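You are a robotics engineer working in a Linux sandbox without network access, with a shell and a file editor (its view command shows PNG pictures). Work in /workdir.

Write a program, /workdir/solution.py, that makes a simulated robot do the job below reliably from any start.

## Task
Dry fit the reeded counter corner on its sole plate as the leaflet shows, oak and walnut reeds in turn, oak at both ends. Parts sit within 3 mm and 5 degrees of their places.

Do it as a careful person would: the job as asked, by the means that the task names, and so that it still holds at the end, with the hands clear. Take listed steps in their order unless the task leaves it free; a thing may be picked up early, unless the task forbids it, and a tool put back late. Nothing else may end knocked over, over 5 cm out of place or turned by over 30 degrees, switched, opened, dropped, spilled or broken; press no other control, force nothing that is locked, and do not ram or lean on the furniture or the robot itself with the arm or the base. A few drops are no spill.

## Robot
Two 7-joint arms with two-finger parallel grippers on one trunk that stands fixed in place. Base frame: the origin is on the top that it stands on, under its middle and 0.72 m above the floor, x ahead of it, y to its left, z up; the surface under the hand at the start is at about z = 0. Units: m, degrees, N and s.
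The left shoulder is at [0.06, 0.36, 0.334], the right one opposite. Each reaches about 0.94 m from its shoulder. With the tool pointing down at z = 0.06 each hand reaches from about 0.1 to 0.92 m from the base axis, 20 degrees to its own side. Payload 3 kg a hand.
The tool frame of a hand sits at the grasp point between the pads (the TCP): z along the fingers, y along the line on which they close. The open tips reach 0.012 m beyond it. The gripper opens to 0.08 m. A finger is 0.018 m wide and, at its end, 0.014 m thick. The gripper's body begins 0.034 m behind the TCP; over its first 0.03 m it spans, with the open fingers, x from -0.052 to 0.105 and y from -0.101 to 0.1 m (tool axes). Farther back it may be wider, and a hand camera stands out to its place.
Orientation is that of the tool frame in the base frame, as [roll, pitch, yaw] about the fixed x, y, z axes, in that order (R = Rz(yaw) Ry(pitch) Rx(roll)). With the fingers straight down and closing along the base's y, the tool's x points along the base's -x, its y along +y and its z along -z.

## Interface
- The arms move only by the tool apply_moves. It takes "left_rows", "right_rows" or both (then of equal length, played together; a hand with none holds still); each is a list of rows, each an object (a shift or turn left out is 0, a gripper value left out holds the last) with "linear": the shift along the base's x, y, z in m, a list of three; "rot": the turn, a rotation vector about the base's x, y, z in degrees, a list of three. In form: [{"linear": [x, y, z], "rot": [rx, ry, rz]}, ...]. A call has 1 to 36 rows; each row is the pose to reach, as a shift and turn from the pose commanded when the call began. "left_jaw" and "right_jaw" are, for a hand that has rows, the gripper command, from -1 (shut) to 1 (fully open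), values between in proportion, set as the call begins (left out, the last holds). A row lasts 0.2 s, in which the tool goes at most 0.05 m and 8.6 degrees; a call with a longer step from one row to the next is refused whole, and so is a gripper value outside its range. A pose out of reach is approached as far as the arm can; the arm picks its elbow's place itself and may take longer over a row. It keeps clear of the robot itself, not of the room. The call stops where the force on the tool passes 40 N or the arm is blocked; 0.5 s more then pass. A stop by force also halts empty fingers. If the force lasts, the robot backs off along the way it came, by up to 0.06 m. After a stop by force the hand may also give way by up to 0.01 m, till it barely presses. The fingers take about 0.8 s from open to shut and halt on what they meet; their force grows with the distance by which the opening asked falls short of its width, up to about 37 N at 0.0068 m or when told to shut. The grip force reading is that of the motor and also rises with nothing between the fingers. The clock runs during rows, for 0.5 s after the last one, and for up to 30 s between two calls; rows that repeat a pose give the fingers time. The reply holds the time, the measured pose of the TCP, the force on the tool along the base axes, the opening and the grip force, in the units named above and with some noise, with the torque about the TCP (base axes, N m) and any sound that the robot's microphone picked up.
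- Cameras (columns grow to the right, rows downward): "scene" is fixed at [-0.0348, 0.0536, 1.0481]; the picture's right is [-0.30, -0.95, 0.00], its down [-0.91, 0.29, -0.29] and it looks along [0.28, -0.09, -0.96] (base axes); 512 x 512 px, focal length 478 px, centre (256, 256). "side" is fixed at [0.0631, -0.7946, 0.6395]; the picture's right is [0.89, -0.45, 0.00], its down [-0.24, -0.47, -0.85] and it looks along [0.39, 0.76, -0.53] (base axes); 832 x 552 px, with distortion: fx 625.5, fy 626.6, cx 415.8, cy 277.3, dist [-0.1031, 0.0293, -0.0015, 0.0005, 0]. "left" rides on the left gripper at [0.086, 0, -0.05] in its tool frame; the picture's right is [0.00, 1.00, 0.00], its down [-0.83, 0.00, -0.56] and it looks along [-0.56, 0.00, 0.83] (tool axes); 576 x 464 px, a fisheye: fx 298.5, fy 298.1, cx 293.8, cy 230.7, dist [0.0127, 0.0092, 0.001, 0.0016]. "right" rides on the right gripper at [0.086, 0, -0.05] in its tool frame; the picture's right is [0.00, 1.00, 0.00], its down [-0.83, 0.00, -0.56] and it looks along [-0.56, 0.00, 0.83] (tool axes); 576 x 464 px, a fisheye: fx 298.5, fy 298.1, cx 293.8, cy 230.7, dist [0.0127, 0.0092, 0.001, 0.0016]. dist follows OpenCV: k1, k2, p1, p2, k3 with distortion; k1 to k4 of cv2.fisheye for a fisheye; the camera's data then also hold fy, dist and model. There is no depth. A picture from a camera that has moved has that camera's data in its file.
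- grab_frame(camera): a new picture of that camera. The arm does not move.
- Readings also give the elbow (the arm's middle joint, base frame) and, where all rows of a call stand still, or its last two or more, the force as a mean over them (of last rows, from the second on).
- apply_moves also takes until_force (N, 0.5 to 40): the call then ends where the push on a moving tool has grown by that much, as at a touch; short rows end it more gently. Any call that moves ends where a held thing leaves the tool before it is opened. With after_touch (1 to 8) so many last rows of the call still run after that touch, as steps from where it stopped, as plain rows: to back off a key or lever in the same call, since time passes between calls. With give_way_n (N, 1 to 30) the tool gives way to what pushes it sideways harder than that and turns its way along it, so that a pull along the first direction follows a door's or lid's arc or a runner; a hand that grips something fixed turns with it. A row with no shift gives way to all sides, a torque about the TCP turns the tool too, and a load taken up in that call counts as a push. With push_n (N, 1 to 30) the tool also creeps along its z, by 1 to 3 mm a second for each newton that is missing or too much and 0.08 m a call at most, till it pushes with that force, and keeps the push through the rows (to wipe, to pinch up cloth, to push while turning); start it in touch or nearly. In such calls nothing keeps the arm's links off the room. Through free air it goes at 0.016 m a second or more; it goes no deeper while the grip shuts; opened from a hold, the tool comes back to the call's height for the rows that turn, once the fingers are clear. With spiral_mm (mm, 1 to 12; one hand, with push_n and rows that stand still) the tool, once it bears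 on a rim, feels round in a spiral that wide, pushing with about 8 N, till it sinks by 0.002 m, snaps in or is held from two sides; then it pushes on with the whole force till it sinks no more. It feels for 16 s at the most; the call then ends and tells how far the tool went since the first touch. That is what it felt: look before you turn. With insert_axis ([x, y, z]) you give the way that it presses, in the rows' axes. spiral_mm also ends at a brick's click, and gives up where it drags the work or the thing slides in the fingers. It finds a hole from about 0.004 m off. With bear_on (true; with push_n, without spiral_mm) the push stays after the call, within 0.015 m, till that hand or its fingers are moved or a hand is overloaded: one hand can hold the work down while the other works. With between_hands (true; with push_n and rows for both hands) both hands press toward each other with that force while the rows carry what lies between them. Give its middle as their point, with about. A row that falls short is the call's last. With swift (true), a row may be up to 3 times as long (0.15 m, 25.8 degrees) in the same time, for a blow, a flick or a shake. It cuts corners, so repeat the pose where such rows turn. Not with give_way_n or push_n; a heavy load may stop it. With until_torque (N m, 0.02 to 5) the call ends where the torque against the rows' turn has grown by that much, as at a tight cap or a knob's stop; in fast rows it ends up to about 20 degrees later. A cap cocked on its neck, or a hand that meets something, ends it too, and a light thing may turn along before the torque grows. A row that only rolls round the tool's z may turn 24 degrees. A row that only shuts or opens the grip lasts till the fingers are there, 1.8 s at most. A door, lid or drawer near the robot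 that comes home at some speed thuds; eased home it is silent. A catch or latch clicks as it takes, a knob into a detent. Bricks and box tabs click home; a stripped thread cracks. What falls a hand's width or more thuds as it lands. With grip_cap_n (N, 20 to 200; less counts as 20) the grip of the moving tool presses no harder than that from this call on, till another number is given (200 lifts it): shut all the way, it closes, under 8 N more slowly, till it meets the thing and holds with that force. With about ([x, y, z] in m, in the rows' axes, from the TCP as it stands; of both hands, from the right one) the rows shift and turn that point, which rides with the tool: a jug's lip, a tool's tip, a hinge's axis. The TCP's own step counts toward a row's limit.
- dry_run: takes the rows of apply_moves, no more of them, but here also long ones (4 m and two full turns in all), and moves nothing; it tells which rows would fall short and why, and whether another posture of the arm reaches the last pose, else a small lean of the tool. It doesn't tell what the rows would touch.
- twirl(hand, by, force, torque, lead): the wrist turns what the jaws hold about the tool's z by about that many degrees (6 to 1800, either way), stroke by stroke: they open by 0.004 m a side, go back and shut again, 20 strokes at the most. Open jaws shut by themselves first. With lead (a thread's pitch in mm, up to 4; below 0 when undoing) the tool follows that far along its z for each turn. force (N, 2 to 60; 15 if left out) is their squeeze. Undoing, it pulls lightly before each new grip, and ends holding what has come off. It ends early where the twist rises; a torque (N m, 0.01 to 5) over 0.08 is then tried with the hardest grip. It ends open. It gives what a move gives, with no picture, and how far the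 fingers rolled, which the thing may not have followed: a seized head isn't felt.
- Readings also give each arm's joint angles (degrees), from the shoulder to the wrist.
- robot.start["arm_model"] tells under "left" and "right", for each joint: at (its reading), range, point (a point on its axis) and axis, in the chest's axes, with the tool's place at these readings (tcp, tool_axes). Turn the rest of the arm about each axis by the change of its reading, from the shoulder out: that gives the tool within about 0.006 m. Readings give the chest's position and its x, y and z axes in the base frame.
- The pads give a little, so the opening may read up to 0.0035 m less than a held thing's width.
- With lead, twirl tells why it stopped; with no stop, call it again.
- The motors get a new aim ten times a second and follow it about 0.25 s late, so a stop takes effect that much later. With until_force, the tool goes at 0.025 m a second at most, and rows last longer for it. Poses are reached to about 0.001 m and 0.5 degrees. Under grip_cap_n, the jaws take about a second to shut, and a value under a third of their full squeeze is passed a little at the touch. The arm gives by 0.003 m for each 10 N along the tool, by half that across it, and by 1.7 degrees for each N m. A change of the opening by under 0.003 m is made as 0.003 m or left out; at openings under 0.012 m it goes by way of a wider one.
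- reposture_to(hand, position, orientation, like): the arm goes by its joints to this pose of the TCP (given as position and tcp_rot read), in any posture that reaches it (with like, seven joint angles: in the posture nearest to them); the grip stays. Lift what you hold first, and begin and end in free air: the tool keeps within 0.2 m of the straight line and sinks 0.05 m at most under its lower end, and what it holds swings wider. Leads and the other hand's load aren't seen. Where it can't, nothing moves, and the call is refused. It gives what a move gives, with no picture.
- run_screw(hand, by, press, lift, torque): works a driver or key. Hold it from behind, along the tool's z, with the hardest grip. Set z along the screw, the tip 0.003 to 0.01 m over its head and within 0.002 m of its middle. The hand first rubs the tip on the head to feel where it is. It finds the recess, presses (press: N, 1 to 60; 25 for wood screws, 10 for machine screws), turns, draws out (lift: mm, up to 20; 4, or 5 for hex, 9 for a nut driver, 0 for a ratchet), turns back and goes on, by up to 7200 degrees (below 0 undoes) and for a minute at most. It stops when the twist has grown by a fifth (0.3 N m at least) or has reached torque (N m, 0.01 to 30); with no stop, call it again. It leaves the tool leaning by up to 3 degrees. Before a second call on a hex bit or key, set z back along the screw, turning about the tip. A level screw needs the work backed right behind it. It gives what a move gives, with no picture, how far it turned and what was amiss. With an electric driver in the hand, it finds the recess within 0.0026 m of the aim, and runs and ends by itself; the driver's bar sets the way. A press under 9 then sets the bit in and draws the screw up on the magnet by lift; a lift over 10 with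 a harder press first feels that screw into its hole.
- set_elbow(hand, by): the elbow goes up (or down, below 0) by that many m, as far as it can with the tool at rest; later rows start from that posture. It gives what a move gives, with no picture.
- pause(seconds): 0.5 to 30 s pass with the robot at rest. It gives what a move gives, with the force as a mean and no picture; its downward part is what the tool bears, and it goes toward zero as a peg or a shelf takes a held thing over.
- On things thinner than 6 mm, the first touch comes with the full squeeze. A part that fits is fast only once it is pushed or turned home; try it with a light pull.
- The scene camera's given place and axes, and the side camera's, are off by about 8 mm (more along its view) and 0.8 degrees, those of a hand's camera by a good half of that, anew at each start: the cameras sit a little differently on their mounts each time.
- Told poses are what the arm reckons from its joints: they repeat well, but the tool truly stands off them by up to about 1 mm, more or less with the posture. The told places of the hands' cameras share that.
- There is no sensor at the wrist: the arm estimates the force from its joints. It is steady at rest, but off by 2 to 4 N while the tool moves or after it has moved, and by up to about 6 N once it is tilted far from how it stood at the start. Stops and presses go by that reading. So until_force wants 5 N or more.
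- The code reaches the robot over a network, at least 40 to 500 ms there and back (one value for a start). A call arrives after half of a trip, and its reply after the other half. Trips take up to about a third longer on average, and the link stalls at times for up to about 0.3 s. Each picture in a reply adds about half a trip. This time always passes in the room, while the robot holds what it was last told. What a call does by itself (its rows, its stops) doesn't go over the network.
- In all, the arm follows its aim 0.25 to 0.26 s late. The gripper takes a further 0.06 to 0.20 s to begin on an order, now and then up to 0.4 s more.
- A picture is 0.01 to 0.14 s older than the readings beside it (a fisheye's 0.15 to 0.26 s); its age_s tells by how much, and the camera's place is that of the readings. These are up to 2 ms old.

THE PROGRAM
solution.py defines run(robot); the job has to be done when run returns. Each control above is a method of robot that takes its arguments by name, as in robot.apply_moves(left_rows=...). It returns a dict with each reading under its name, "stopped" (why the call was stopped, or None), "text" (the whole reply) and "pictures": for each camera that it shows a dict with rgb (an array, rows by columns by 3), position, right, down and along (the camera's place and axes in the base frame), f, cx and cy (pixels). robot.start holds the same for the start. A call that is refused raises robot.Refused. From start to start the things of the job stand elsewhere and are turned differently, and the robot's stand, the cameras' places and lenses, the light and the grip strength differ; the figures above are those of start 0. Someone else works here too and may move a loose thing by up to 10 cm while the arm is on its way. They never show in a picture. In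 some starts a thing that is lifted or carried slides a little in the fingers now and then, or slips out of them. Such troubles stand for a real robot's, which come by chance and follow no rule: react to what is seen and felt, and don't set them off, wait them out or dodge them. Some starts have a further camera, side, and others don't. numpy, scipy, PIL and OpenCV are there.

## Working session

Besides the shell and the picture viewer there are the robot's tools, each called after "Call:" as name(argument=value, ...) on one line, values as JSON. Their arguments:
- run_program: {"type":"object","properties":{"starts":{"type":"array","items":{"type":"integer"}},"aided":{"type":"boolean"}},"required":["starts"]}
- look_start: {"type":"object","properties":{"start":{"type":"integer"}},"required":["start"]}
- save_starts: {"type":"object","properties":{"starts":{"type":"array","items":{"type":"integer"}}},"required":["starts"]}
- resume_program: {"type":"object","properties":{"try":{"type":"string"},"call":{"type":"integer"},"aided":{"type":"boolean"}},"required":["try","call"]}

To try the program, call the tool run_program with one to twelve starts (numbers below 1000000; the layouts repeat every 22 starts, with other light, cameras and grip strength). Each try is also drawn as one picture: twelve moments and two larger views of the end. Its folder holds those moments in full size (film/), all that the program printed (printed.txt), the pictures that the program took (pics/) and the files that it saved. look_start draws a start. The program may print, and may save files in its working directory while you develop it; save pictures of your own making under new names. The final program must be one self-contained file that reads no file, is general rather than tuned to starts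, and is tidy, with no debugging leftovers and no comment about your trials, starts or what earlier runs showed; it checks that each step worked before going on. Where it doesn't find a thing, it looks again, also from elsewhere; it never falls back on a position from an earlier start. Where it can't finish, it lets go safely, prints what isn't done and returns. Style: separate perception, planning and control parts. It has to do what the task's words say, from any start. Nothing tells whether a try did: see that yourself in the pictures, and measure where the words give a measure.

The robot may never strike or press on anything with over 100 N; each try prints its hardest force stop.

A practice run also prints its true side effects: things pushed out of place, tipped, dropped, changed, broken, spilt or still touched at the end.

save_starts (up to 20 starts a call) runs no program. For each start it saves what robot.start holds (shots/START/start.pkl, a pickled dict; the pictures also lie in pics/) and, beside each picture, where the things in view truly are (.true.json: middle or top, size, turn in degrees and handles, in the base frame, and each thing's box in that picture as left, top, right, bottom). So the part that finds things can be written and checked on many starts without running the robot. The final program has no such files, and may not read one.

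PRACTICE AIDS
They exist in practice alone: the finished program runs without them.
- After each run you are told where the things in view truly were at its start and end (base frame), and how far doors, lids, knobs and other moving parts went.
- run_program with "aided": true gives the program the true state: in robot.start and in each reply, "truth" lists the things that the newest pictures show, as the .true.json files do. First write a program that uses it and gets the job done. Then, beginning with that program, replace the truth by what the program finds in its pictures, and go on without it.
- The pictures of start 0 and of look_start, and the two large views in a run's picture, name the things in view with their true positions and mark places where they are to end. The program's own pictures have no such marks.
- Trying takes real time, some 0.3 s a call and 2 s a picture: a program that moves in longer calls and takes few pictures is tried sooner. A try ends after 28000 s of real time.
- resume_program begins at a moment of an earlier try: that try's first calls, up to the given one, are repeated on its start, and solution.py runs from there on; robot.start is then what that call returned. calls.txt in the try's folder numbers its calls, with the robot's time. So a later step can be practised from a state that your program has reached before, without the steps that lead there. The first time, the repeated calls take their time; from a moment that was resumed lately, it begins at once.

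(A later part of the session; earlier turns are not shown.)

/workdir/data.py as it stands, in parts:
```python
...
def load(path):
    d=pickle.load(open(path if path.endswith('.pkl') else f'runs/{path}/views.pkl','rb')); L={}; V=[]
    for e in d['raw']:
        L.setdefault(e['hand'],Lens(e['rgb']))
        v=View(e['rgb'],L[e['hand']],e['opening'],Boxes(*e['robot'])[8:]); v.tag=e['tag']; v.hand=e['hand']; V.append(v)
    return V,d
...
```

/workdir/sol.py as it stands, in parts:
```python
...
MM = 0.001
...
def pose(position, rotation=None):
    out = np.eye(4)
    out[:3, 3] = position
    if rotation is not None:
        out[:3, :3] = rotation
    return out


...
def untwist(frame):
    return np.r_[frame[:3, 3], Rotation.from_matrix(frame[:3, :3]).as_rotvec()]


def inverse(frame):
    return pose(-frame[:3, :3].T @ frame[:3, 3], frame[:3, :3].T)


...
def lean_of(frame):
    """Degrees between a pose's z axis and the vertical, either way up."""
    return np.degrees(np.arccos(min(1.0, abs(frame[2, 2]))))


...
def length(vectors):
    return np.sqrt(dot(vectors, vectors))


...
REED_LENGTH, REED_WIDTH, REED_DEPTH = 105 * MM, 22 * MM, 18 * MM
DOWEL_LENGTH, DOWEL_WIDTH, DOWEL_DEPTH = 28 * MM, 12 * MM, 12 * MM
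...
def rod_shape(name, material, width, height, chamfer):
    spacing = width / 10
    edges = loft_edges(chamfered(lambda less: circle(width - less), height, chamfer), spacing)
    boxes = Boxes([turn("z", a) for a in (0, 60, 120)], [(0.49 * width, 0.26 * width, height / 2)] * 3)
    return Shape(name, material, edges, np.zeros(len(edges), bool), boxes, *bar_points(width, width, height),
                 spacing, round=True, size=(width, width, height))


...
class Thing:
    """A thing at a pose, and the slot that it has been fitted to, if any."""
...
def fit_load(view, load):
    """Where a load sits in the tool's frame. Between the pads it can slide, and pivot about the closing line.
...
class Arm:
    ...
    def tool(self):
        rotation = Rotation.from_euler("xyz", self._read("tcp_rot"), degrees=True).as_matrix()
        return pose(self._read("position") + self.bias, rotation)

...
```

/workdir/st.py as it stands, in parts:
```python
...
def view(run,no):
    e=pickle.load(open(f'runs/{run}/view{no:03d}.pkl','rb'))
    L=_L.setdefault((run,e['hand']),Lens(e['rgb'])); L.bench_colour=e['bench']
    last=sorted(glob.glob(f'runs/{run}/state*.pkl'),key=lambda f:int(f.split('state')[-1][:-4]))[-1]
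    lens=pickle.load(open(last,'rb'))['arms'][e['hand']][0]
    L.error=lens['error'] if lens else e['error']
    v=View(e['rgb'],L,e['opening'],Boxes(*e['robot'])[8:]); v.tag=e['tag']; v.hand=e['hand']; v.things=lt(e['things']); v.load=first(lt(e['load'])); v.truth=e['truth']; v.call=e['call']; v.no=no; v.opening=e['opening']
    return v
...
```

```bash
cd /workdir && sed -n 1,254p src/10_models.py; sed -n 120,229p src/00_geometry.py
```

```text
# =============================================================================
# Models of the things
# =============================================================================

ARC_INNER, ARC_OUTER, ARC_HALF_ANGLE = 135 * MM, 193 * MM, 45.0
STUD_RADIUS, STUD_ANGLES = 152 * MM, (-36.0, -12.0, 12.0, 36.0)
REED_RADIUS, REED_ANGLES = 177.5 * MM, tuple(9.75 * k for k in range(-4, 5))
DOWEL_RADIUS, DOWEL_ANGLES = 152 * MM, (-24.0, 0.0, 24.0)
PLATE_HEIGHT, RIB_HEIGHT, CAP_HEIGHT = 24 * MM, 18 * MM, 22 * MM
STUD_LENGTH, STUD_WIDTH, STUD_THICKNESS = 102 * MM, 40 * MM, 18 * MM
TENON_LENGTH, TENON_WIDTH = 16 * MM, 22 * MM
REED_LENGTH, REED_WIDTH, REED_DEPTH = 105 * MM, 22 * MM, 18 * MM
DOWEL_LENGTH, DOWEL_WIDTH, DOWEL_DEPTH = 28 * MM, 12 * MM, 12 * MM
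PLAY = 0.4 * MM
RACK_HEIGHT, RACK_FLOOR = 26 * MM, 6 * MM
LEAFLET_WIDTH, LEAFLET_LENGTH, LEAFLET_LEAN = 0.422, 0.303, 28.7


@dataclass(eq=False)
class Shape:
    """What a kind of thing looks like and what room it takes.

    `edges` has a row for each sample of an edge: its place, its direction and
    the normals of the two faces that meet there. `rims` marks the samples on
    the border of a top face, which show even where they are no outline.
    `skin` are points that show its material, the first of them its anchor;
    `halo` are points close by that do not. A `bright` thing is lighter than
    whatever borders on it.
    """
    name: str
    material: str
    edges: np.ndarray
    rims: np.ndarray
    boxes: Boxes
    skin: np.ndarray
    halo: np.ndarray
    spacing: float
    bright: bool = False
    round: bool = False
    size: tuple = (0.0, 0.0, 0.0)


def on_arc(radius, angle, height=0.0):
    """A pose on an arc about the origin, with x along the arc and y toward its centre."""
    return turn("z", angle) @ shift(radius, 0, height) @ turn("z", 90)


def rectangle(width, depth):
    return np.array([[1, 1], [-1, 1], [-1, -1], [1, -1]]) * (width / 2, depth / 2)


def circle(diameter, count=32):
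    angles = np.arange(count) * 2 * np.pi / count
    return np.c_[np.cos(angles), np.sin(angles)] * diameter / 2


def sample_edge(start, end, face_a, face_b, spacing):
    count = max(1, round(length(end - start) / spacing))
    return [(start + (end - start) * (k + 0.5) / count, unit(end - start), face_a, face_b) for k in range(count)]


def loft_edges(rings, spacing):
    """The edges of a convex solid given by (polygon, height) rings from its foot to its top."""
    rings = np.array([np.c_[polygon, np.full(len(polygon), z)] for polygon, z in rings])
    after = np.roll(rings, -1, 1)
    walls = unit(cross(after[:-1] - rings[:-1], rings[1:] - rings[:-1]))
    faces = np.concatenate([np.broadcast_to(-UP, walls[:1].shape), walls, np.broadcast_to(UP, walls[:1].shape)])
    edges = []
    for i, j in np.ndindex(rings.shape[:2]):
        edges += sample_edge(rings[i, j], after[i, j], faces[i + 1, j], faces[i, j], spacing)
        if i < len(walls) and length(rings[i + 1, j] - rings[i, j]) > spacing:
            edges += sample_edge(rings[i, j], rings[i + 1, j], walls[i, j], walls[i, j - 1], spacing)
    return np.array(edges)


def chamfered(section, height, chamfer):
    """Rings of a bar with chamfered ends; section(less) is its polygon, narrower by `less`."""
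    end, half = section(2 * chamfer), height / 2
    return [(end, -half), (section(0), chamfer - half), (section(0), half - chamfer), (end, half)]


def lattice(xs, ys, zs):
    return np.array(list(itertools.product(xs, ys, zs)), float)


def bar_points(width, thickness, height):
    """Skin and halo of a bar that lies along z about the origin."""
    across = (0.0, -0.35 * width, 0.35 * width) if width > thickness else (0.0,)
    skin = lattice(across, [0], np.array([0, -1, 1, -2, 2, -3, 3]) * (height / 2 - 6 * MM) / 3)
    stations, out = np.array([-0.25, 0, 0.25]) * height, np.array([-1, 1])
    halo = np.concatenate([lattice(out * (width / 2 + 6 * MM), [0], stations),
                           lattice([0], out * (thickness / 2 + 6 * MM), stations),
                           lattice([0, 0], [0], out * (height / 2 + 8 * MM))])
    return skin, halo


def rod_shape(name, material, width, height, chamfer):
    spacing = width / 10
    edges = loft_edges(chamfered(lambda less: circle(width - less), height, chamfer), spacing)
    boxes = Boxes([turn("z", a) for a in (0, 60, 120)], [(0.49 * width, 0.26 * width, height / 2)] * 3)
    return Shape(name, material, edges, np.zeros(len(edges), bool), boxes, *bar_points(width, width, height),
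                 spacing, round=True, size=(width, width, height))


def stud_shape():
    spacing, half = 2 * MM, STUD_LENGTH / 2 - TENON_LENGTH
    size = (STUD_WIDTH, STUD_THICKNESS, STUD_LENGTH)
    boxes = Boxes([EYE, EYE], [(STUD_WIDTH / 2, STUD_THICKNESS / 2, half),
                               (TENON_WIDTH / 2, STUD_THICKNESS / 2, STUD_LENGTH / 2)])
    body = loft_edges([(rectangle(STUD_WIDTH, STUD_THICKNESS), z) for z in (-half, half)], spacing)
    tenons = loft_edges(chamfered(lambda less: rectangle(TENON_WIDTH - less, STUD_THICKNESS - less),
                                  STUD_LENGTH, 1.5 * MM), spacing)
    edges = np.concatenate([body[np.abs(body[:, 0, 0]) > TENON_WIDTH / 2], tenons[np.abs(tenons[:, 0, 2]) > half]])
    skin, halo = bar_points(*size)
    return Shape("stud", "plywood", edges, np.zeros(len(edges), bool), boxes, skin[boxes.distances(skin).min(1) == 0],
                 halo, spacing, size=size)


def arc_outline(inner=ARC_INNER, outer=ARC_OUTER, half_angle=ARC_HALF_ANGLE):
    angles = np.radians(np.linspace(-half_angle, half_angle, 61))
    ring = np.c_[np.cos(angles), np.sin(angles)]
    return np.concatenate([ring * outer, ring[::-1] * inner])


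def arc_holes(with_dowels):
    holes = [(on_arc(REED_RADIUS, a), circle(REED_WIDTH + 2 * PLAY, 24)) for a in REED_ANGLES]
    holes += [(on_arc(STUD_RADIUS, a), rectangle(TENON_WIDTH + 2 * PLAY, STUD_THICKNESS + 2 * PLAY))
              for a in STUD_ANGLES]
    if with_dowels:
        holes += [(on_arc(DOWEL_RADIUS, a), circle(DOWEL_WIDTH + 2 * PLAY, 16)) for a in DOWEL_ANGLES]
    return [polygon @ frame[:2, :2].T + frame[:2, 3] for frame, polygon in holes]


def arc_shape(name, material, height, holes=()):
    """A quarter ring; its origin is the ring's centre, level with its underside."""
    spacing, edges = 3 * MM, []
    for polygon in [arc_outline()] + [hole[::-1] for hole in holes]:
        corners = np.c_[polygon, np.full(len(polygon), height)]
        for start, end in zip(corners, np.roll(corners, -1, 0)):
            edges += sample_edge(start, end, UP, unit(cross(end - start, UP)), spacing)
    middle, width = (ARC_INNER + ARC_OUTER) / 2, ARC_OUTER - ARC_INNER
    angles = np.linspace(-40.5, 40.5, 10)
    boxes = Boxes([on_arc(middle, a, height / 2) for a in angles], [(14 * MM, width / 2, height / 2)] * len(angles))

    def spots(radii, angles):
        return np.array([on_arc(r * MM, a, height)[:3, 3] for r in radii for a in angles])

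    skin = spots((142, 161), (6, -6, -18, 18, -30, 30, -43, 43))
    halo = np.r_[spots((126, 202), np.linspace(-42, 42, 8)), spots((145, 164, 183), (-48.5, 48.5))]
    return Shape(name, material, np.array(edges), np.ones(len(edges), bool), boxes, skin, halo, spacing,
                 bright=bool(holes), size=(width, width, height))


def face_points(width, depth, height, border):
    """Skin and halo of a level rectangle about the z axis."""
    steps, out = np.array([0, -0.5, 0.5, -1, 1]), np.array([-1, 1])
    skin = lattice(steps * (width / 2 - border), steps * (depth / 2 - border), [height])
    halo = np.r_[lattice(out * (width / 2 + border), steps * 0.4 * depth, [height]),
                 lattice(steps * 0.4 * width, out * (depth / 2 + border), [height])]
    return skin, halo


def block_shape(name, material, width, depth, height):
    spacing = 5 * MM
    edges = loft_edges([(rectangle(width, depth), z) for z in (0, height)], spacing)
    return Shape(name, material, edges, edges[:, 2, 2] > 0.99,
                 Boxes(shift(z=height / 2), (width / 2, depth / 2, height / 2)),
                 *face_points(width, depth, height, 9 * MM), spacing, size=(width, depth, height))


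def leaflet_shape():
    """A board that leans back, toward its x, from the middle of its foot."""
    board = turn("y", LEAFLET_LEAN - 90) @ shift(LEAFLET_LENGTH / 2, 0, -2 * MM)
    flat = block_shape("leaflet", "paper", LEAFLET_LENGTH, LEAFLET_WIDTH, 2 * MM)
    edges = flat.edges[flat.rims] @ board[:3, :3].T
    edges[:, 0] += board[:3, 3]
    skin, halo = (carry(board, points) for points in face_points(LEAFLET_LENGTH, LEAFLET_WIDTH, 2 * MM, 14 * MM))
    across = np.linspace(-0.45, 0.45, 12) * LEAFLET_WIDTH
    skin = np.r_[lattice([8 * MM], across, [10 * MM]), skin]
    halo = np.r_[lattice([-10 * MM], across, [8 * MM]), halo[halo[:, 2] > 0]]
    return Shape("leaflet", "paper", edges, np.ones(len(edges), bool), flat.boxes.placed(board), skin, halo,
                 flat.spacing, bright=True, size=flat.size)


PLATE = arc_shape("sole plate", "plywood", PLATE_HEIGHT, arc_holes(False))
RIB = arc_shape("top rib", "plywood", RIB_HEIGHT, arc_holes(True))
CAP = arc_shape("cap", "oak board", CAP_HEIGHT)
STUD = stud_shape()
OAK_REED = rod_shape("oak reed", "oak", REED_WIDTH, REED_LENGTH, 2.0 * MM)
WALNUT_REED = rod_shape("walnut reed", "walnut", REED_WIDTH, REED_LENGTH, 2.0 * MM)
DOWEL = rod_shape("dowel", "beech", DOWEL_WIDTH, DOWEL_LENGTH, 1.5 * MM)
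RACK = block_shape("rack", "fibreboard", 0.270, 0.110, RACK_HEIGHT)
CARTON = block_shape("carton", "card", 0.230, 0.140, 0.070)
LEAFLET = leaflet_shape()
ARCS, REEDS = (PLATE, RIB, CAP), (OAK_REED, WALNUT_REED)
BARS = (STUD, DOWEL) + REEDS
LOOSE = (RIB, CAP) + BARS
BRACKETS = Boxes([on_arc(ARC_INNER - 12 * MM, a, 10 * MM) for a in (-27, 27)], [(10 * MM, 13 * MM, 10 * MM)] * 2)
STOCK = {LEAFLET: 1, CARTON: 2, RACK: 2, RIB: 1, CAP: 1, OAK_REED: 5, WALNUT_REED: 4, STUD: 4, DOWEL: 3}


@dataclass(eq=False)
class Slot:
    """A part's place, in the sole plate's frame.

    The part begins to go in at `entry` above its place and may be let go at `drop` above it.
    `guide` is the arc whose holes show the way.
    """
    shape: Shape
    place: np.ndarray
    entry: float
    drop: float
    guide: Shape


def leaflet_steps():
    rib_foot = PLATE_HEIGHT + STUD_LENGTH - 2 * TENON_LENGTH
    rib_top, reed_foot = rib_foot + RIB_HEIGHT, PLATE_HEIGHT - REED_DEPTH
    studs = [Slot(STUD, on_arc(STUD_RADIUS, a, (PLATE_HEIGHT + rib_foot) / 2), TENON_LENGTH, 7 * MM, PLATE)
             for a in sorted(STUD_ANGLES, key=abs, reverse=True)]
    oak, walnut = ([Slot(shape, on_arc(REED_RADIUS, a, reed_foot + REED_LENGTH / 2), rib_top - reed_foot, 50 * MM, RIB)
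                    for a in REED_ANGLES[k::2]] for k, shape in enumerate(REEDS))
    dowels = [Slot(DOWEL, on_arc(DOWEL_RADIUS, a, rib_top - DOWEL_DEPTH + DOWEL_LENGTH / 2), DOWEL_DEPTH, 8 * MM, RIB)
              for a in DOWEL_ANGLES]
    return (studs + [Slot(RIB, shift(z=rib_foot), TENON_LENGTH, 5 * MM, PLATE)] + oak + walnut + dowels
            + [Slot(CAP, shift(z=rib_top), DOWEL_LENGTH - DOWEL_DEPTH, 5 * MM, RIB)])


SLOTS = leaflet_steps()


@dataclass(eq=False)
class Thing:
    """A thing at a pose, and the slot that it has been fitted to, if any."""
    shape: Shape
    pose: np.ndarray
    slot: Slot = None

    @property
    def boxes(self):
        return self.shape.boxes.placed(self.pose)

    @property
    def middle(self):
        return self.boxes.centres.mean(0)

    @property
    def lying(self):
        return self.shape in BARS and lean_of(self.pose) > 20

    def at(self, frame):
        return Thing(self.shape, frame)


def ramp(values, low, high):
    return np.clip((values - low) / (high - low), 0.0, 1.0)


def first(options):
    """The first option that is neither None nor empty."""
    return next(filter(None, options), None)


class Boxes:
    """A set of oriented boxes: a pose and three half sizes each."""

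    CORNERS = np.array(list(itertools.product((-1.0, 1.0), repeat=3)))

    def __init__(self, frames=(), halves=()):
        self.frames = np.asarray(frames, float).reshape(-1, 4, 4)
        self.halves = np.asarray(halves, float).reshape(-1, 3)

    @classmethod
    def spanning(cls, *spans):
        """Boxes from (x0, x1, y0, y1, z0, z1) in millimetres."""
        spans = np.array(spans, float).reshape(-1, 3, 2) * MM
        return cls([pose(s.mean(1)) for s in spans], np.abs(spans[..., 1] - spans[..., 0]) / 2)

    @classmethod
    def around(cls, centres, radii):
        return cls([pose(c) for c in centres], np.repeat(radii, 3))

    @classmethod
    def joined(cls, sets):
        sets = [cls()] + list(sets)
        return cls(np.concatenate([s.frames for s in sets]), np.concatenate([s.halves for s in sets]))

    def __len__(self):
        return len(self.halves)

    def __add__(self, other):
        return Boxes.joined([self, other])

    def __getitem__(self, index):
        return Boxes(self.frames[index], self.halves[index])

    @property
    def centres(self):
        return self.frames[:, :3, 3]

    def placed(self, frames):
        """The set at one pose, or one copy of it for each of many poses."""
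        frames = np.reshape(frames, (-1, 1, 4, 4))
        return Boxes(frames @ self.frames, np.tile(self.halves, (len(frames), 1)))

    def grown(self, margin):
        return Boxes(self.frames, self.halves + margin)

    def corners(self):
        return times(self.frames[:, None, :3, :3], self.CORNERS * self.halves[:, None]) + self.centres[:, None]

    def lowest(self):
        return self.centres[:, 2] - dot(np.abs(self.frames[:, 2, :3]), self.halves)

    def distances(self, points):
        """The distance of each point from each box; zero inside."""
        squares = 0.0
        for axis, half in zip(self.frames[:, :3, :3].T, self.halves.T):
            squares = squares + np.maximum(np.abs(points @ axis - dot(axis.T, self.centres)) - half, 0.0) ** 2
        return np.sqrt(squares)

    def _parting_axes(self, other, pairs):
        """For pairs of boxes: the axes that might part them, and their offset and joint extent along each."""
        i, j = np.nonzero(pairs)
        a = np.swapaxes(self.frames[i, :3, :3], 1, 2)
        b = np.swapaxes(other.frames[j, :3, :3], 1, 2)
        axes = np.concatenate([a, b, cross(a[:, :, None], b[:, None]).reshape(-1, 9, 3)], 1)
        axes = np.where(length(axes)[..., None] > 1e-3, unit(axes), UP)
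        extent = (times(np.abs(axes @ np.swapaxes(a, 1, 2)), self.halves[i])
                  + times(np.abs(axes @ np.swapaxes(b, 1, 2)), other.halves[j]))
        return axes, times(axes, other.centres[j] - self.centres[i]), extent

    def gap(self, other, within=0.03):
        """The least gap between two sets, below zero where they overlap, cut off at `within`."""
        _, offset, extent = self._parting_axes(
            other, other.distances(self.centres) - length(self.halves)[:, None] < within)
        return (np.abs(offset) - extent).max(1).min(initial=within)

    def landing(self, other, berth):
        """How far above its place the set, let down from high up, meets the bench or comes within a berth
        to the side of the other boxes. Below zero where it could go on."""
        apart = length(other.centres[:, :2] - self.centres[:, None, :2])
        axes, offset, extent = self._parting_axes(
            other, apart < length(self.halves)[:, None] + length(other.halves) + berth)
        slope = np.where(np.abs(axes[..., 2]) < 1e-9, 1e-9, axes[..., 2])
        middle, slack = offset / slope, (extent + berth * length(axes[..., :2])) / np.abs(slope)
        low, high = (middle - slack).max(1), (middle + slack).min(1)
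        return high[low < high].max(initial=-self.lowest().min())

    def hits(self, origin, rays):
        """How far each unit ray from the origin runs before it enters a box."""
        towards = self.centres - origin
        ray, box = np.nonzero(rays @ towards.T > np.sqrt(np.maximum(
            dot(towards, towards) - dot(self.halves, self.halves), 0)))
        axes = self.frames[:, :3, :3]
        pace = 1.0 / (np.einsum("nj,nji->ni", rays[ray], axes[box]) + 1e-12)
        middle, slack = np.einsum("kj,kji->ki", towards, axes)[box] * pace, self.halves[box] * np.abs(pace)
        enter, leave = (middle - slack).max(1), (middle + slack).min(1)
        out = np.full(len(rays), np.inf)
        struck = (enter < leave) & (enter > 0)
        np.minimum.at(out, ray[struck], enter[struck])
        return out
```

```bash
cd /workdir && cat > t23.py <<'E'
from st import *
import sys
np.set_printoptions(suppress=True, precision=2, linewidth=200)
rows=[]
for run in sys.argv[1:]:
    for f in sorted(glob.glob(f'runs/{run}/view*.pkl')):
        e=pickle.load(open(f,'rb'))
        if e['tag']!='_aim' or not e['load'] or 'reed' not in e['load'][0][0]: continue
        v=view(run,int(f[-7:-4])); load=v.load
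        out=[]
        for w in (22,21.6):
            sh=rod_shape(load.shape.name,load.shape.material,w*MM,REED_LENGTH,2*MM)
            fit=fit_load(v,Thing(sh,load.pose)); t=untwist(fit.pose@inverse(load.pose))
            out+= [t[0]*1e3,t[2]*1e3,np.degrees(t[4]),fit.support]
            if w==22: mid=(v.tool@fit.pose)[:3,3]; lean=lean_of(v.tool@fit.pose)
        T=[t for t in v.truth if 'reed' in t['name'] and length(np.array(t['centre'])-mid)<0.01]
        if not T: continue
        d=(np.array(T[0]['centre'])-mid)@v.tool[:3,:3]*1e3
        rows.append(out+list(d)+[lean,T[0]['tilt'],'oak' in load.shape.name])
        print(run,v.no,v.hand,np.array(rows[-1]))
rows=np.array(rows); print('median',np.median(rows,0)); print('mean',rows.mean(0))
E
python3 t23.py 017_start4 017_start7 017_start13 017_start15 017_start17 013_start0 | cut -c1-150
```

```text
017_start4 54 right [-1.53  0.84  0.97  0.84  0.52 -0.    0.12  0.85  1.01  0.35 -1.72  0.96  0.    1.  ]
017_start4 62 left [-1.39  0.6   5.34  0.84  0.13  0.03  4.77  0.85  2.36 -0.93 -0.49  5.38  4.    1.  ]
017_start4 66 left [-1.51 -0.02  1.57  0.91  0.17 -0.64  0.93  0.93  2.42  0.69 -0.19  1.32  0.    1.  ]
017_start4 70 left [-0.37 -0.92  4.15  0.9   1.35 -1.58  3.6   0.89  2.66  0.02  0.27  4.4   4.    1.  ]
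017_start4 74 left [-2.03  1.09  1.22  0.96  0.11  0.26  0.52  0.96  2.99  0.88 -1.11  1.01  0.    1.  ]
017_start4 78 left [-1.81 -0.21  1.43  0.95  0.28 -0.92  0.52  0.95  3.16  0.21 -0.15  1.39  0.    0.  ]
017_start4 82 right [-0.7  -0.31  0.64  0.97  1.19 -1.01 -0.14  0.96  0.68  0.02 -0.56  0.56  0.    0.  ]
017_start4 86 left [-1.93  1.13  1.05  0.94  0.1   0.38  0.21  0.95  2.7   0.77 -0.76  1.02  0.    0.  ]
017_start4 90 left [-1.87  0.62  0.55  0.95 -0.03 -0.13 -0.    0.96  2.13  1.    0.2   0.73  1.    0.  ]
017_start7 44 right [ 0.56  0.19  1.51  0.81  2.19 -0.44  0.79  0.81  1.12 -0.88 -1.1   1.25  0.    1.  ]
017_start7 48 left [-1.64  0.45  1.24  0.94  0.5  -0.43  0.31  0.93  0.24  0.99 -0.77  1.07  0.    1.  ]
017_start7 52 left [-1.37  0.01  0.49  0.92  0.41 -0.8  -0.08  0.91 -0.01 -1.16 -0.76  0.75  1.    1.  ]
017_start7 56 left [-1.72  0.35  1.06  0.93  0.22 -0.44  0.23  0.92  1.66 -0.99 -0.09  0.82  1.    1.  ]
017_start7 60 right [-3.68  1.14  1.46  0.89 -1.94  0.32  0.95  0.89  2.68  0.25 -1.03  1.28  0.    1.  ]
017_start7 64 left [-1.74  0.15  1.01  0.92  0.16 -0.62  0.19  0.92  1.33 -1.51  0.35  0.97  0.    1.  ]
017_start7 68 right [-2.24  0.62  1.02  0.92 -0.44  0.01  0.37  0.91  1.17  0.65 -0.28  0.83  0.    1.  ]
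017_start7 72 right [-1.57  1.99  0.6   0.9   0.36  1.03 -0.28  0.88  1.54  0.28 -1.83  1.    0.    0.  ]
017_start7 76 right [-1.7   2.09  0.28  0.9  -0.36 -0.    0.04  0.83  0.59 -0.21 -1.76  0.26  0.    0.  ]
017_start7 80 left [-1.2   0.22  0.6   0.96  0.57 -0.59  0.08  0.94  0.81 -0.53 -0.09  0.99  0.    0.  ]
017_start7 84 left [-0.52  0.23  0.52  0.97  1.16 -0.49 -0.16  0.97  1.   -1.29  0.1   0.25  0.    0.  ]
017_start7 88 right [-1.26  0.37  0.46  0.87  0.54 -0.26 -0.23  0.87  0.67 -0.64 -0.44  0.54  0.    0.  ]
017_start13 40 right [-2.68  1.67  1.5   0.95 -0.99  0.8   0.84  0.96  2.31 -0.63 -1.53  1.3   0.    1.  ]
017_start13 44 left [-0.34  0.81  0.33  0.72  2.01 -0.3  -0.53  0.72 -0.07  0.86 -0.75  0.35  0.    1.  ]
017_start13 48 left [-1.81  1.29  1.38  0.78  0.48  0.12  0.67  0.78  0.6   0.3  -1.11  1.04  0.    1.  ]
017_start13 52 left [-4.23  1.34  1.76  0.9  -2.08  0.35  0.83  0.92  2.07 -1.21 -1.75  1.84  0.    1.  ]
017_start13 56 right [-2.12  0.2   1.23  0.98 -0.2  -0.76  0.47  0.98  1.38 -0.42 -1.03  1.13  0.    1.  ]
017_start13 60 left [-4.26  1.42  1.43  0.93 -2.53  0.59  0.83  0.94  2.6  -1.46 -1.66  1.48  1.    1.  ]
017_start13 64 right [-2.33  1.18  1.36  0.88 -0.55  0.26  0.73  0.86  1.81 -0.89 -0.73  1.4   0.    1.  ]
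017_start13 68 right [-2.31  1.16  1.62  0.85 -0.29  0.16  0.65  0.86  1.13 -0.05 -0.21  1.63  0.    0.  ]
017_start13 72 right [-1.89  0.58  1.06  0.84 -0.03 -0.35  0.13  0.82  1.17  0.2  -1.    1.08  0.    0.  ]
017_start13 76 left [-2.5   0.96  1.31  0.9  -0.74  0.05  0.92  0.91  1.19 -0.38 -1.52  1.36  0.    0.  ]
017_start13 80 left [-2.65  1.72  1.27  0.92 -0.76  0.81  0.49  0.92  2.22 -0.57 -1.36  1.09  1.    0.  ]
017_start13 84 right [-2.58  0.53  1.65  0.89 -0.61 -0.46  0.82  0.89  0.93 -0.21 -0.6   1.58  0.    0.  ]
017_start15 44 right [-0.95  0.23  5.29  0.93  0.9  -0.61  4.53  0.94  1.17  0.   -0.58  5.24  4.    1.  ]
017_start15 48 left [-0.33 -0.61  0.5   0.99  1.47 -1.46 -0.19  0.99 -0.05  0.92  0.4   0.59  0.    1.  ]
017_start15 52 left [ 1.47 -0.3   0.96  0.98  3.39 -1.22  0.16  0.97 -0.06  0.71 -0.47  1.11  0.    1.  ]
017_start15 56 right [-1.92  1.68  1.02  0.94 -0.13  0.78  0.51  0.93  2.7  -0.79 -1.26  1.08  0.    1.  ]
017_start15 60 left [-0.22 -0.69  0.51  0.87  1.29 -1.47  0.11  0.87 -0.73  0.37  0.27  0.6   0.    1.  ]
017_start15 64 left [-0.54 -0.87  0.57  0.93  1.5  -1.78 -0.26  0.94 -0.35 -0.25  0.36  0.68  0.    0.  ]
017_start15 68 right [-0.5  -0.01  0.51  0.94  1.28 -0.81 -0.21  0.93  0.69  0.08 -0.53  0.29  0.    0.  ]
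017_start15 72 left [-0.86  0.77  0.58  1.    1.1  -0.17 -0.2   1.    0.14  0.84 -0.46  0.96  0.    0.  ]
017_start15 76 left [-1.01  0.03  0.47  0.95  1.03 -0.85 -0.53  0.96  1.72 -0.46 -0.38  0.33  0.    0.  ]
017_start17 68 left [-0.82  0.19  6.78  0.95  1.31 -0.69  5.82  0.95  0.5  -0.18  0.11  6.64  6.    1.  ]
017_start17 72 left [-2.44  0.49  1.28  0.92 -0.46 -0.36  0.56  0.92  1.72  0.32 -1.07  1.08  0.    1.  ]
017_start17 76 left [-1.13  0.7   4.76  0.96  0.92 -0.15  3.86  0.97  1.99 -0.17  0.08  4.8   4.    1.  ]
017_start17 80 left [-3.06  0.46  2.16  0.96 -1.09 -0.38  1.37  0.96  1.79  0.06 -0.76  2.12  0.    1.  ]
017_start17 84 left [-2.48  0.42  1.83  0.98 -0.27 -0.52  0.91  0.98  1.52  0.01 -0.64  1.87  1.    1.  ]
017_start17 88 left [-1.31 -0.14  0.79  0.97  0.79 -1.03 -0.05  0.98  1.1   0.17 -0.22  0.7   0.    0.  ]
017_start17 92 left [-1.28 -0.48  1.1   0.91  0.77 -1.34  0.25  0.92  1.22  0.96  0.41  1.15  1.    0.  ]
017_start17 96 left [-1.42  0.39  1.12  0.97  0.55 -0.46  0.33  0.96  1.09  0.36 -0.13  1.12  0.    0.  ]
017_start17 100 left [-2.24  0.55  1.34  0.98 -0.19 -0.34  0.53  0.97  1.6  -0.24 -0.52  1.33  0.    0.  ]
013_start0 44 right [-0.78  0.36  0.1   0.9   1.27 -0.49 -0.73  0.91  1.48  0.14  0.01  0.15  0.    1.  ]
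013_start0 48 right [ 1.01  0.09  0.94  0.79  2.95 -0.74  0.08  0.8   0.56 -0.37 -0.73  1.12  0.    1.  ]
013_start0 52 right [-1.7   0.75  0.41  0.92  0.29 -0.07 -0.41  0.93  0.31  0.22  0.07  0.75  0.    1.  ]
013_start0 56 right [-2.16  0.3   0.94  0.88 -0.16 -0.55  0.19  0.89  1.28  0.67 -0.4   0.83  0.    1.  ]
013_start0 60 right [-1.32 -0.34  0.76  0.89  0.56 -1.12  0.05  0.9   0.88 -0.48 -0.2   0.63  0.    1.  ]
013_start0 64 right [-1.25  0.62  0.28  0.96  0.88 -0.26 -0.57  0.97  1.91  0.1  -0.96  0.52  0.    0.  ]
013_start0 68 right [-1.33  0.79  0.59  0.9   0.76 -0.07 -0.28  0.9   1.03  0.19 -0.59  0.66  1.    0.  ]
013_start0 72 right [-1.24  0.39  0.94  0.97  0.69 -0.38  0.13  0.96  0.57  0.64 -0.26  0.91  0.    0.  ]
013_start0 76 left [-2.11  0.78  1.18  0.98  0.06 -0.25  0.33  0.98  2.4  -1.28 -1.07  1.41  0.    0.  ]
median [-1.55  0.45  1.05  0.92  0.39 -0.38  0.24  0.93  1.18  0.02 -0.55  1.06  0.    1.  ]
mean [-1.55  0.5   1.35  0.92  0.37 -0.36  0.6   0.92  1.31 -0.07 -0.58  1.35  0.5   0.57]
```

```bash
cd /workdir && cat t15.py; cat t13.py; cat ed.py; cat > t24.py <<'E'
from st import *
import sys
np.set_printoptions(suppress=True, precision=2, linewidth=200)
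rows=[]
for run in sys.argv[1:]:
    for f in sorted(glob.glob(f'runs/{run}/view*.pkl')):
        e=pickle.load(open(f,'rb'))
        if e['tag']!='_aim' or not e['load'] or 'dowel' not in e['load'][0][0]: continue
        v=view(run,int(f[-7:-4])); load=v.load
        out=[]
        for w,c in ((12,1.5),(11.7,1.5),(12,2),(11.7,2)):
            sh=rod_shape(load.shape.name,load.shape.material,w*MM,DOWEL_LENGTH,c*MM)
            fit=fit_load(v,Thing(sh,load.pose)); t=untwist(fit.pose@inverse(load.pose))
            out+= [t[0]*1e3,t[2]*1e3,np.degrees(t[4]),fit.support]
        rows.append(out)
rows=np.array(rows); print(len(rows)); print(np.median(rows,0).reshape(-1,4)); print(rows.std(0).reshape(-1,4))
E
python3 t24.py 017_start4 017_start7 017_start13 017_start15 017_start17 013_start0 013_start1 013_start5
```

```text
from t13 import *
def why(run,shape,near,due=True,n=60):
    room,rig,P=setup(run); th=min(room.of(shape),key=lambda t:length(t.middle[:2]-near)); R=room.when_due(shape) if due else room
    print(run,shape.name,th.middle); G=list(clear_grips(R,th,9)); print(' clear',len(G),sorted({round(g.cost,1) for g in G}))
    for h in HANDS:
        sp=rig.space(rig.arms[h],R.without(th).obstacles()); m=sp.model; rows=[]
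        for g in G:
            for tr in rising_tracks(m,tuple(g.tool.round(5).flat),round(rise_for(g.tool,g.load),3),7.0):
                L=m.ball_links; ro,ar=sp._ball_gaps(m.balls(tr)[:,L>1],m.ball_radii[L>1]); ro=ro[:,L[L>1]<7]
                rows.append((round(g.cost,1),round(posture_cost(m,tr).max(),1),int(ro.min()*1e3),int(L[L>1][ro.min(0).argmin()]),int(ar.min()*1e3),int(L[L>1][ar.min(0).argmin()])))
        rows=[tuple(map(float,r)) for r in rows]
        for c in sorted({r[0] for r in rows})[:7]:
            rr=[r for r in rows if r[0]==c]; print('  ',h,len(rr),'cheapest',min(rr,key=lambda r:r[1]),'clearest',max(rr,key=lambda r:min(r[2],r[4])))
if __name__=='__main__':
    why('008_start11',DOWEL,(.135,-.21)); why('008_start12',DOWEL,(.18,-.378)); why('007_start19',CAP,(0,0)); why('008_start12',RIB,(0,0)); why('007_start1',RIB,(0,0))
from data import *
def setup(run,T=None):
    d=pickle.load(open(f'runs/{run}/views.pkl','rb')); room=Room(T or things(run),True)
    class R: start=d['start']
    rig=Rig(R,room)
    for h,a in rig.arms.items(): a.readings[f'{h}_joint angles']=np.degrees(REST)
    return room,rig,Planner(room,lambda h,o:rig.space(rig.arms[h],o))
def simulate(room,P,name,skip=REEDS):
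    busy='left'; print(name,end=': '); T0=time.time(); det=0
    for n in range(34):
        if not room.open_slots(): break
        t0=time.time(); m=P.next_move(busy,det)
        if not m or det>7: print('STUCK '+room.next_slots()[0].shape.name,end=''); break
        room.things.remove(m.thing); busy=m.hand
        goal=m.placing.goal if m.placing else m.thing.at(m.slide@m.thing.pose); room.things.append(goal); det=0 if goal.slot else det+1
        tot=m.grip.cost+m.reach.cost+(m.placing.cost if m.placing else 0); dt=time.time()-t0
        if tot>1.2 or dt>4 or not goal.slot:
            print('%s%s:%s %.1f/%.1f/%.1f%s%s%s | '%('' if goal.slot else 'PARK ' if m.placing else 'DRAG ',m.thing.shape.name[:4],busy[0],m.grip.cost,m.reach.cost,m.placing.cost if m.placing else 0,' lean%d'%lean_of(m.grip.tool) if lean_of(m.grip.tool)>3 else '',' %.0fs'%dt if dt>4 else '','' if goal.slot else goal.middle.round(2)),end='',flush=True)
    print('%.0fs'%(time.time()-T0),flush=True)
if __name__=='__main__':
  for run in sys.argv[1:] or RUNS:
    room,rig,P=setup(run); simulate(room,P,run)
def edit(p, *pairs):
    p='/workdir/src/'+p; s=open(p).read()
    for a,b in pairs:
        if isinstance(a,tuple): i=s.index(a[0]); j=s.index(a[1],i); s=s[:i]+b+s[j:]
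        else:
            assert s.count(a)==1,(p,a,s.count(a)); s=s.replace(a,b)
    open(p,'w').write(s)
33
[[ 0.19 -0.53  1.02  0.96]
 [ 0.44 -0.73  1.53  0.96]
 [ 0.88 -1.12  2.73  0.95]
 [ 1.14 -1.29  3.27  0.95]]
[[1.92 0.85 8.03 0.09]
 [2.53 1.08 6.3  0.08]
 [2.81 1.32 5.65 0.09]
 [2.84 1.35 5.99 0.08]]
```

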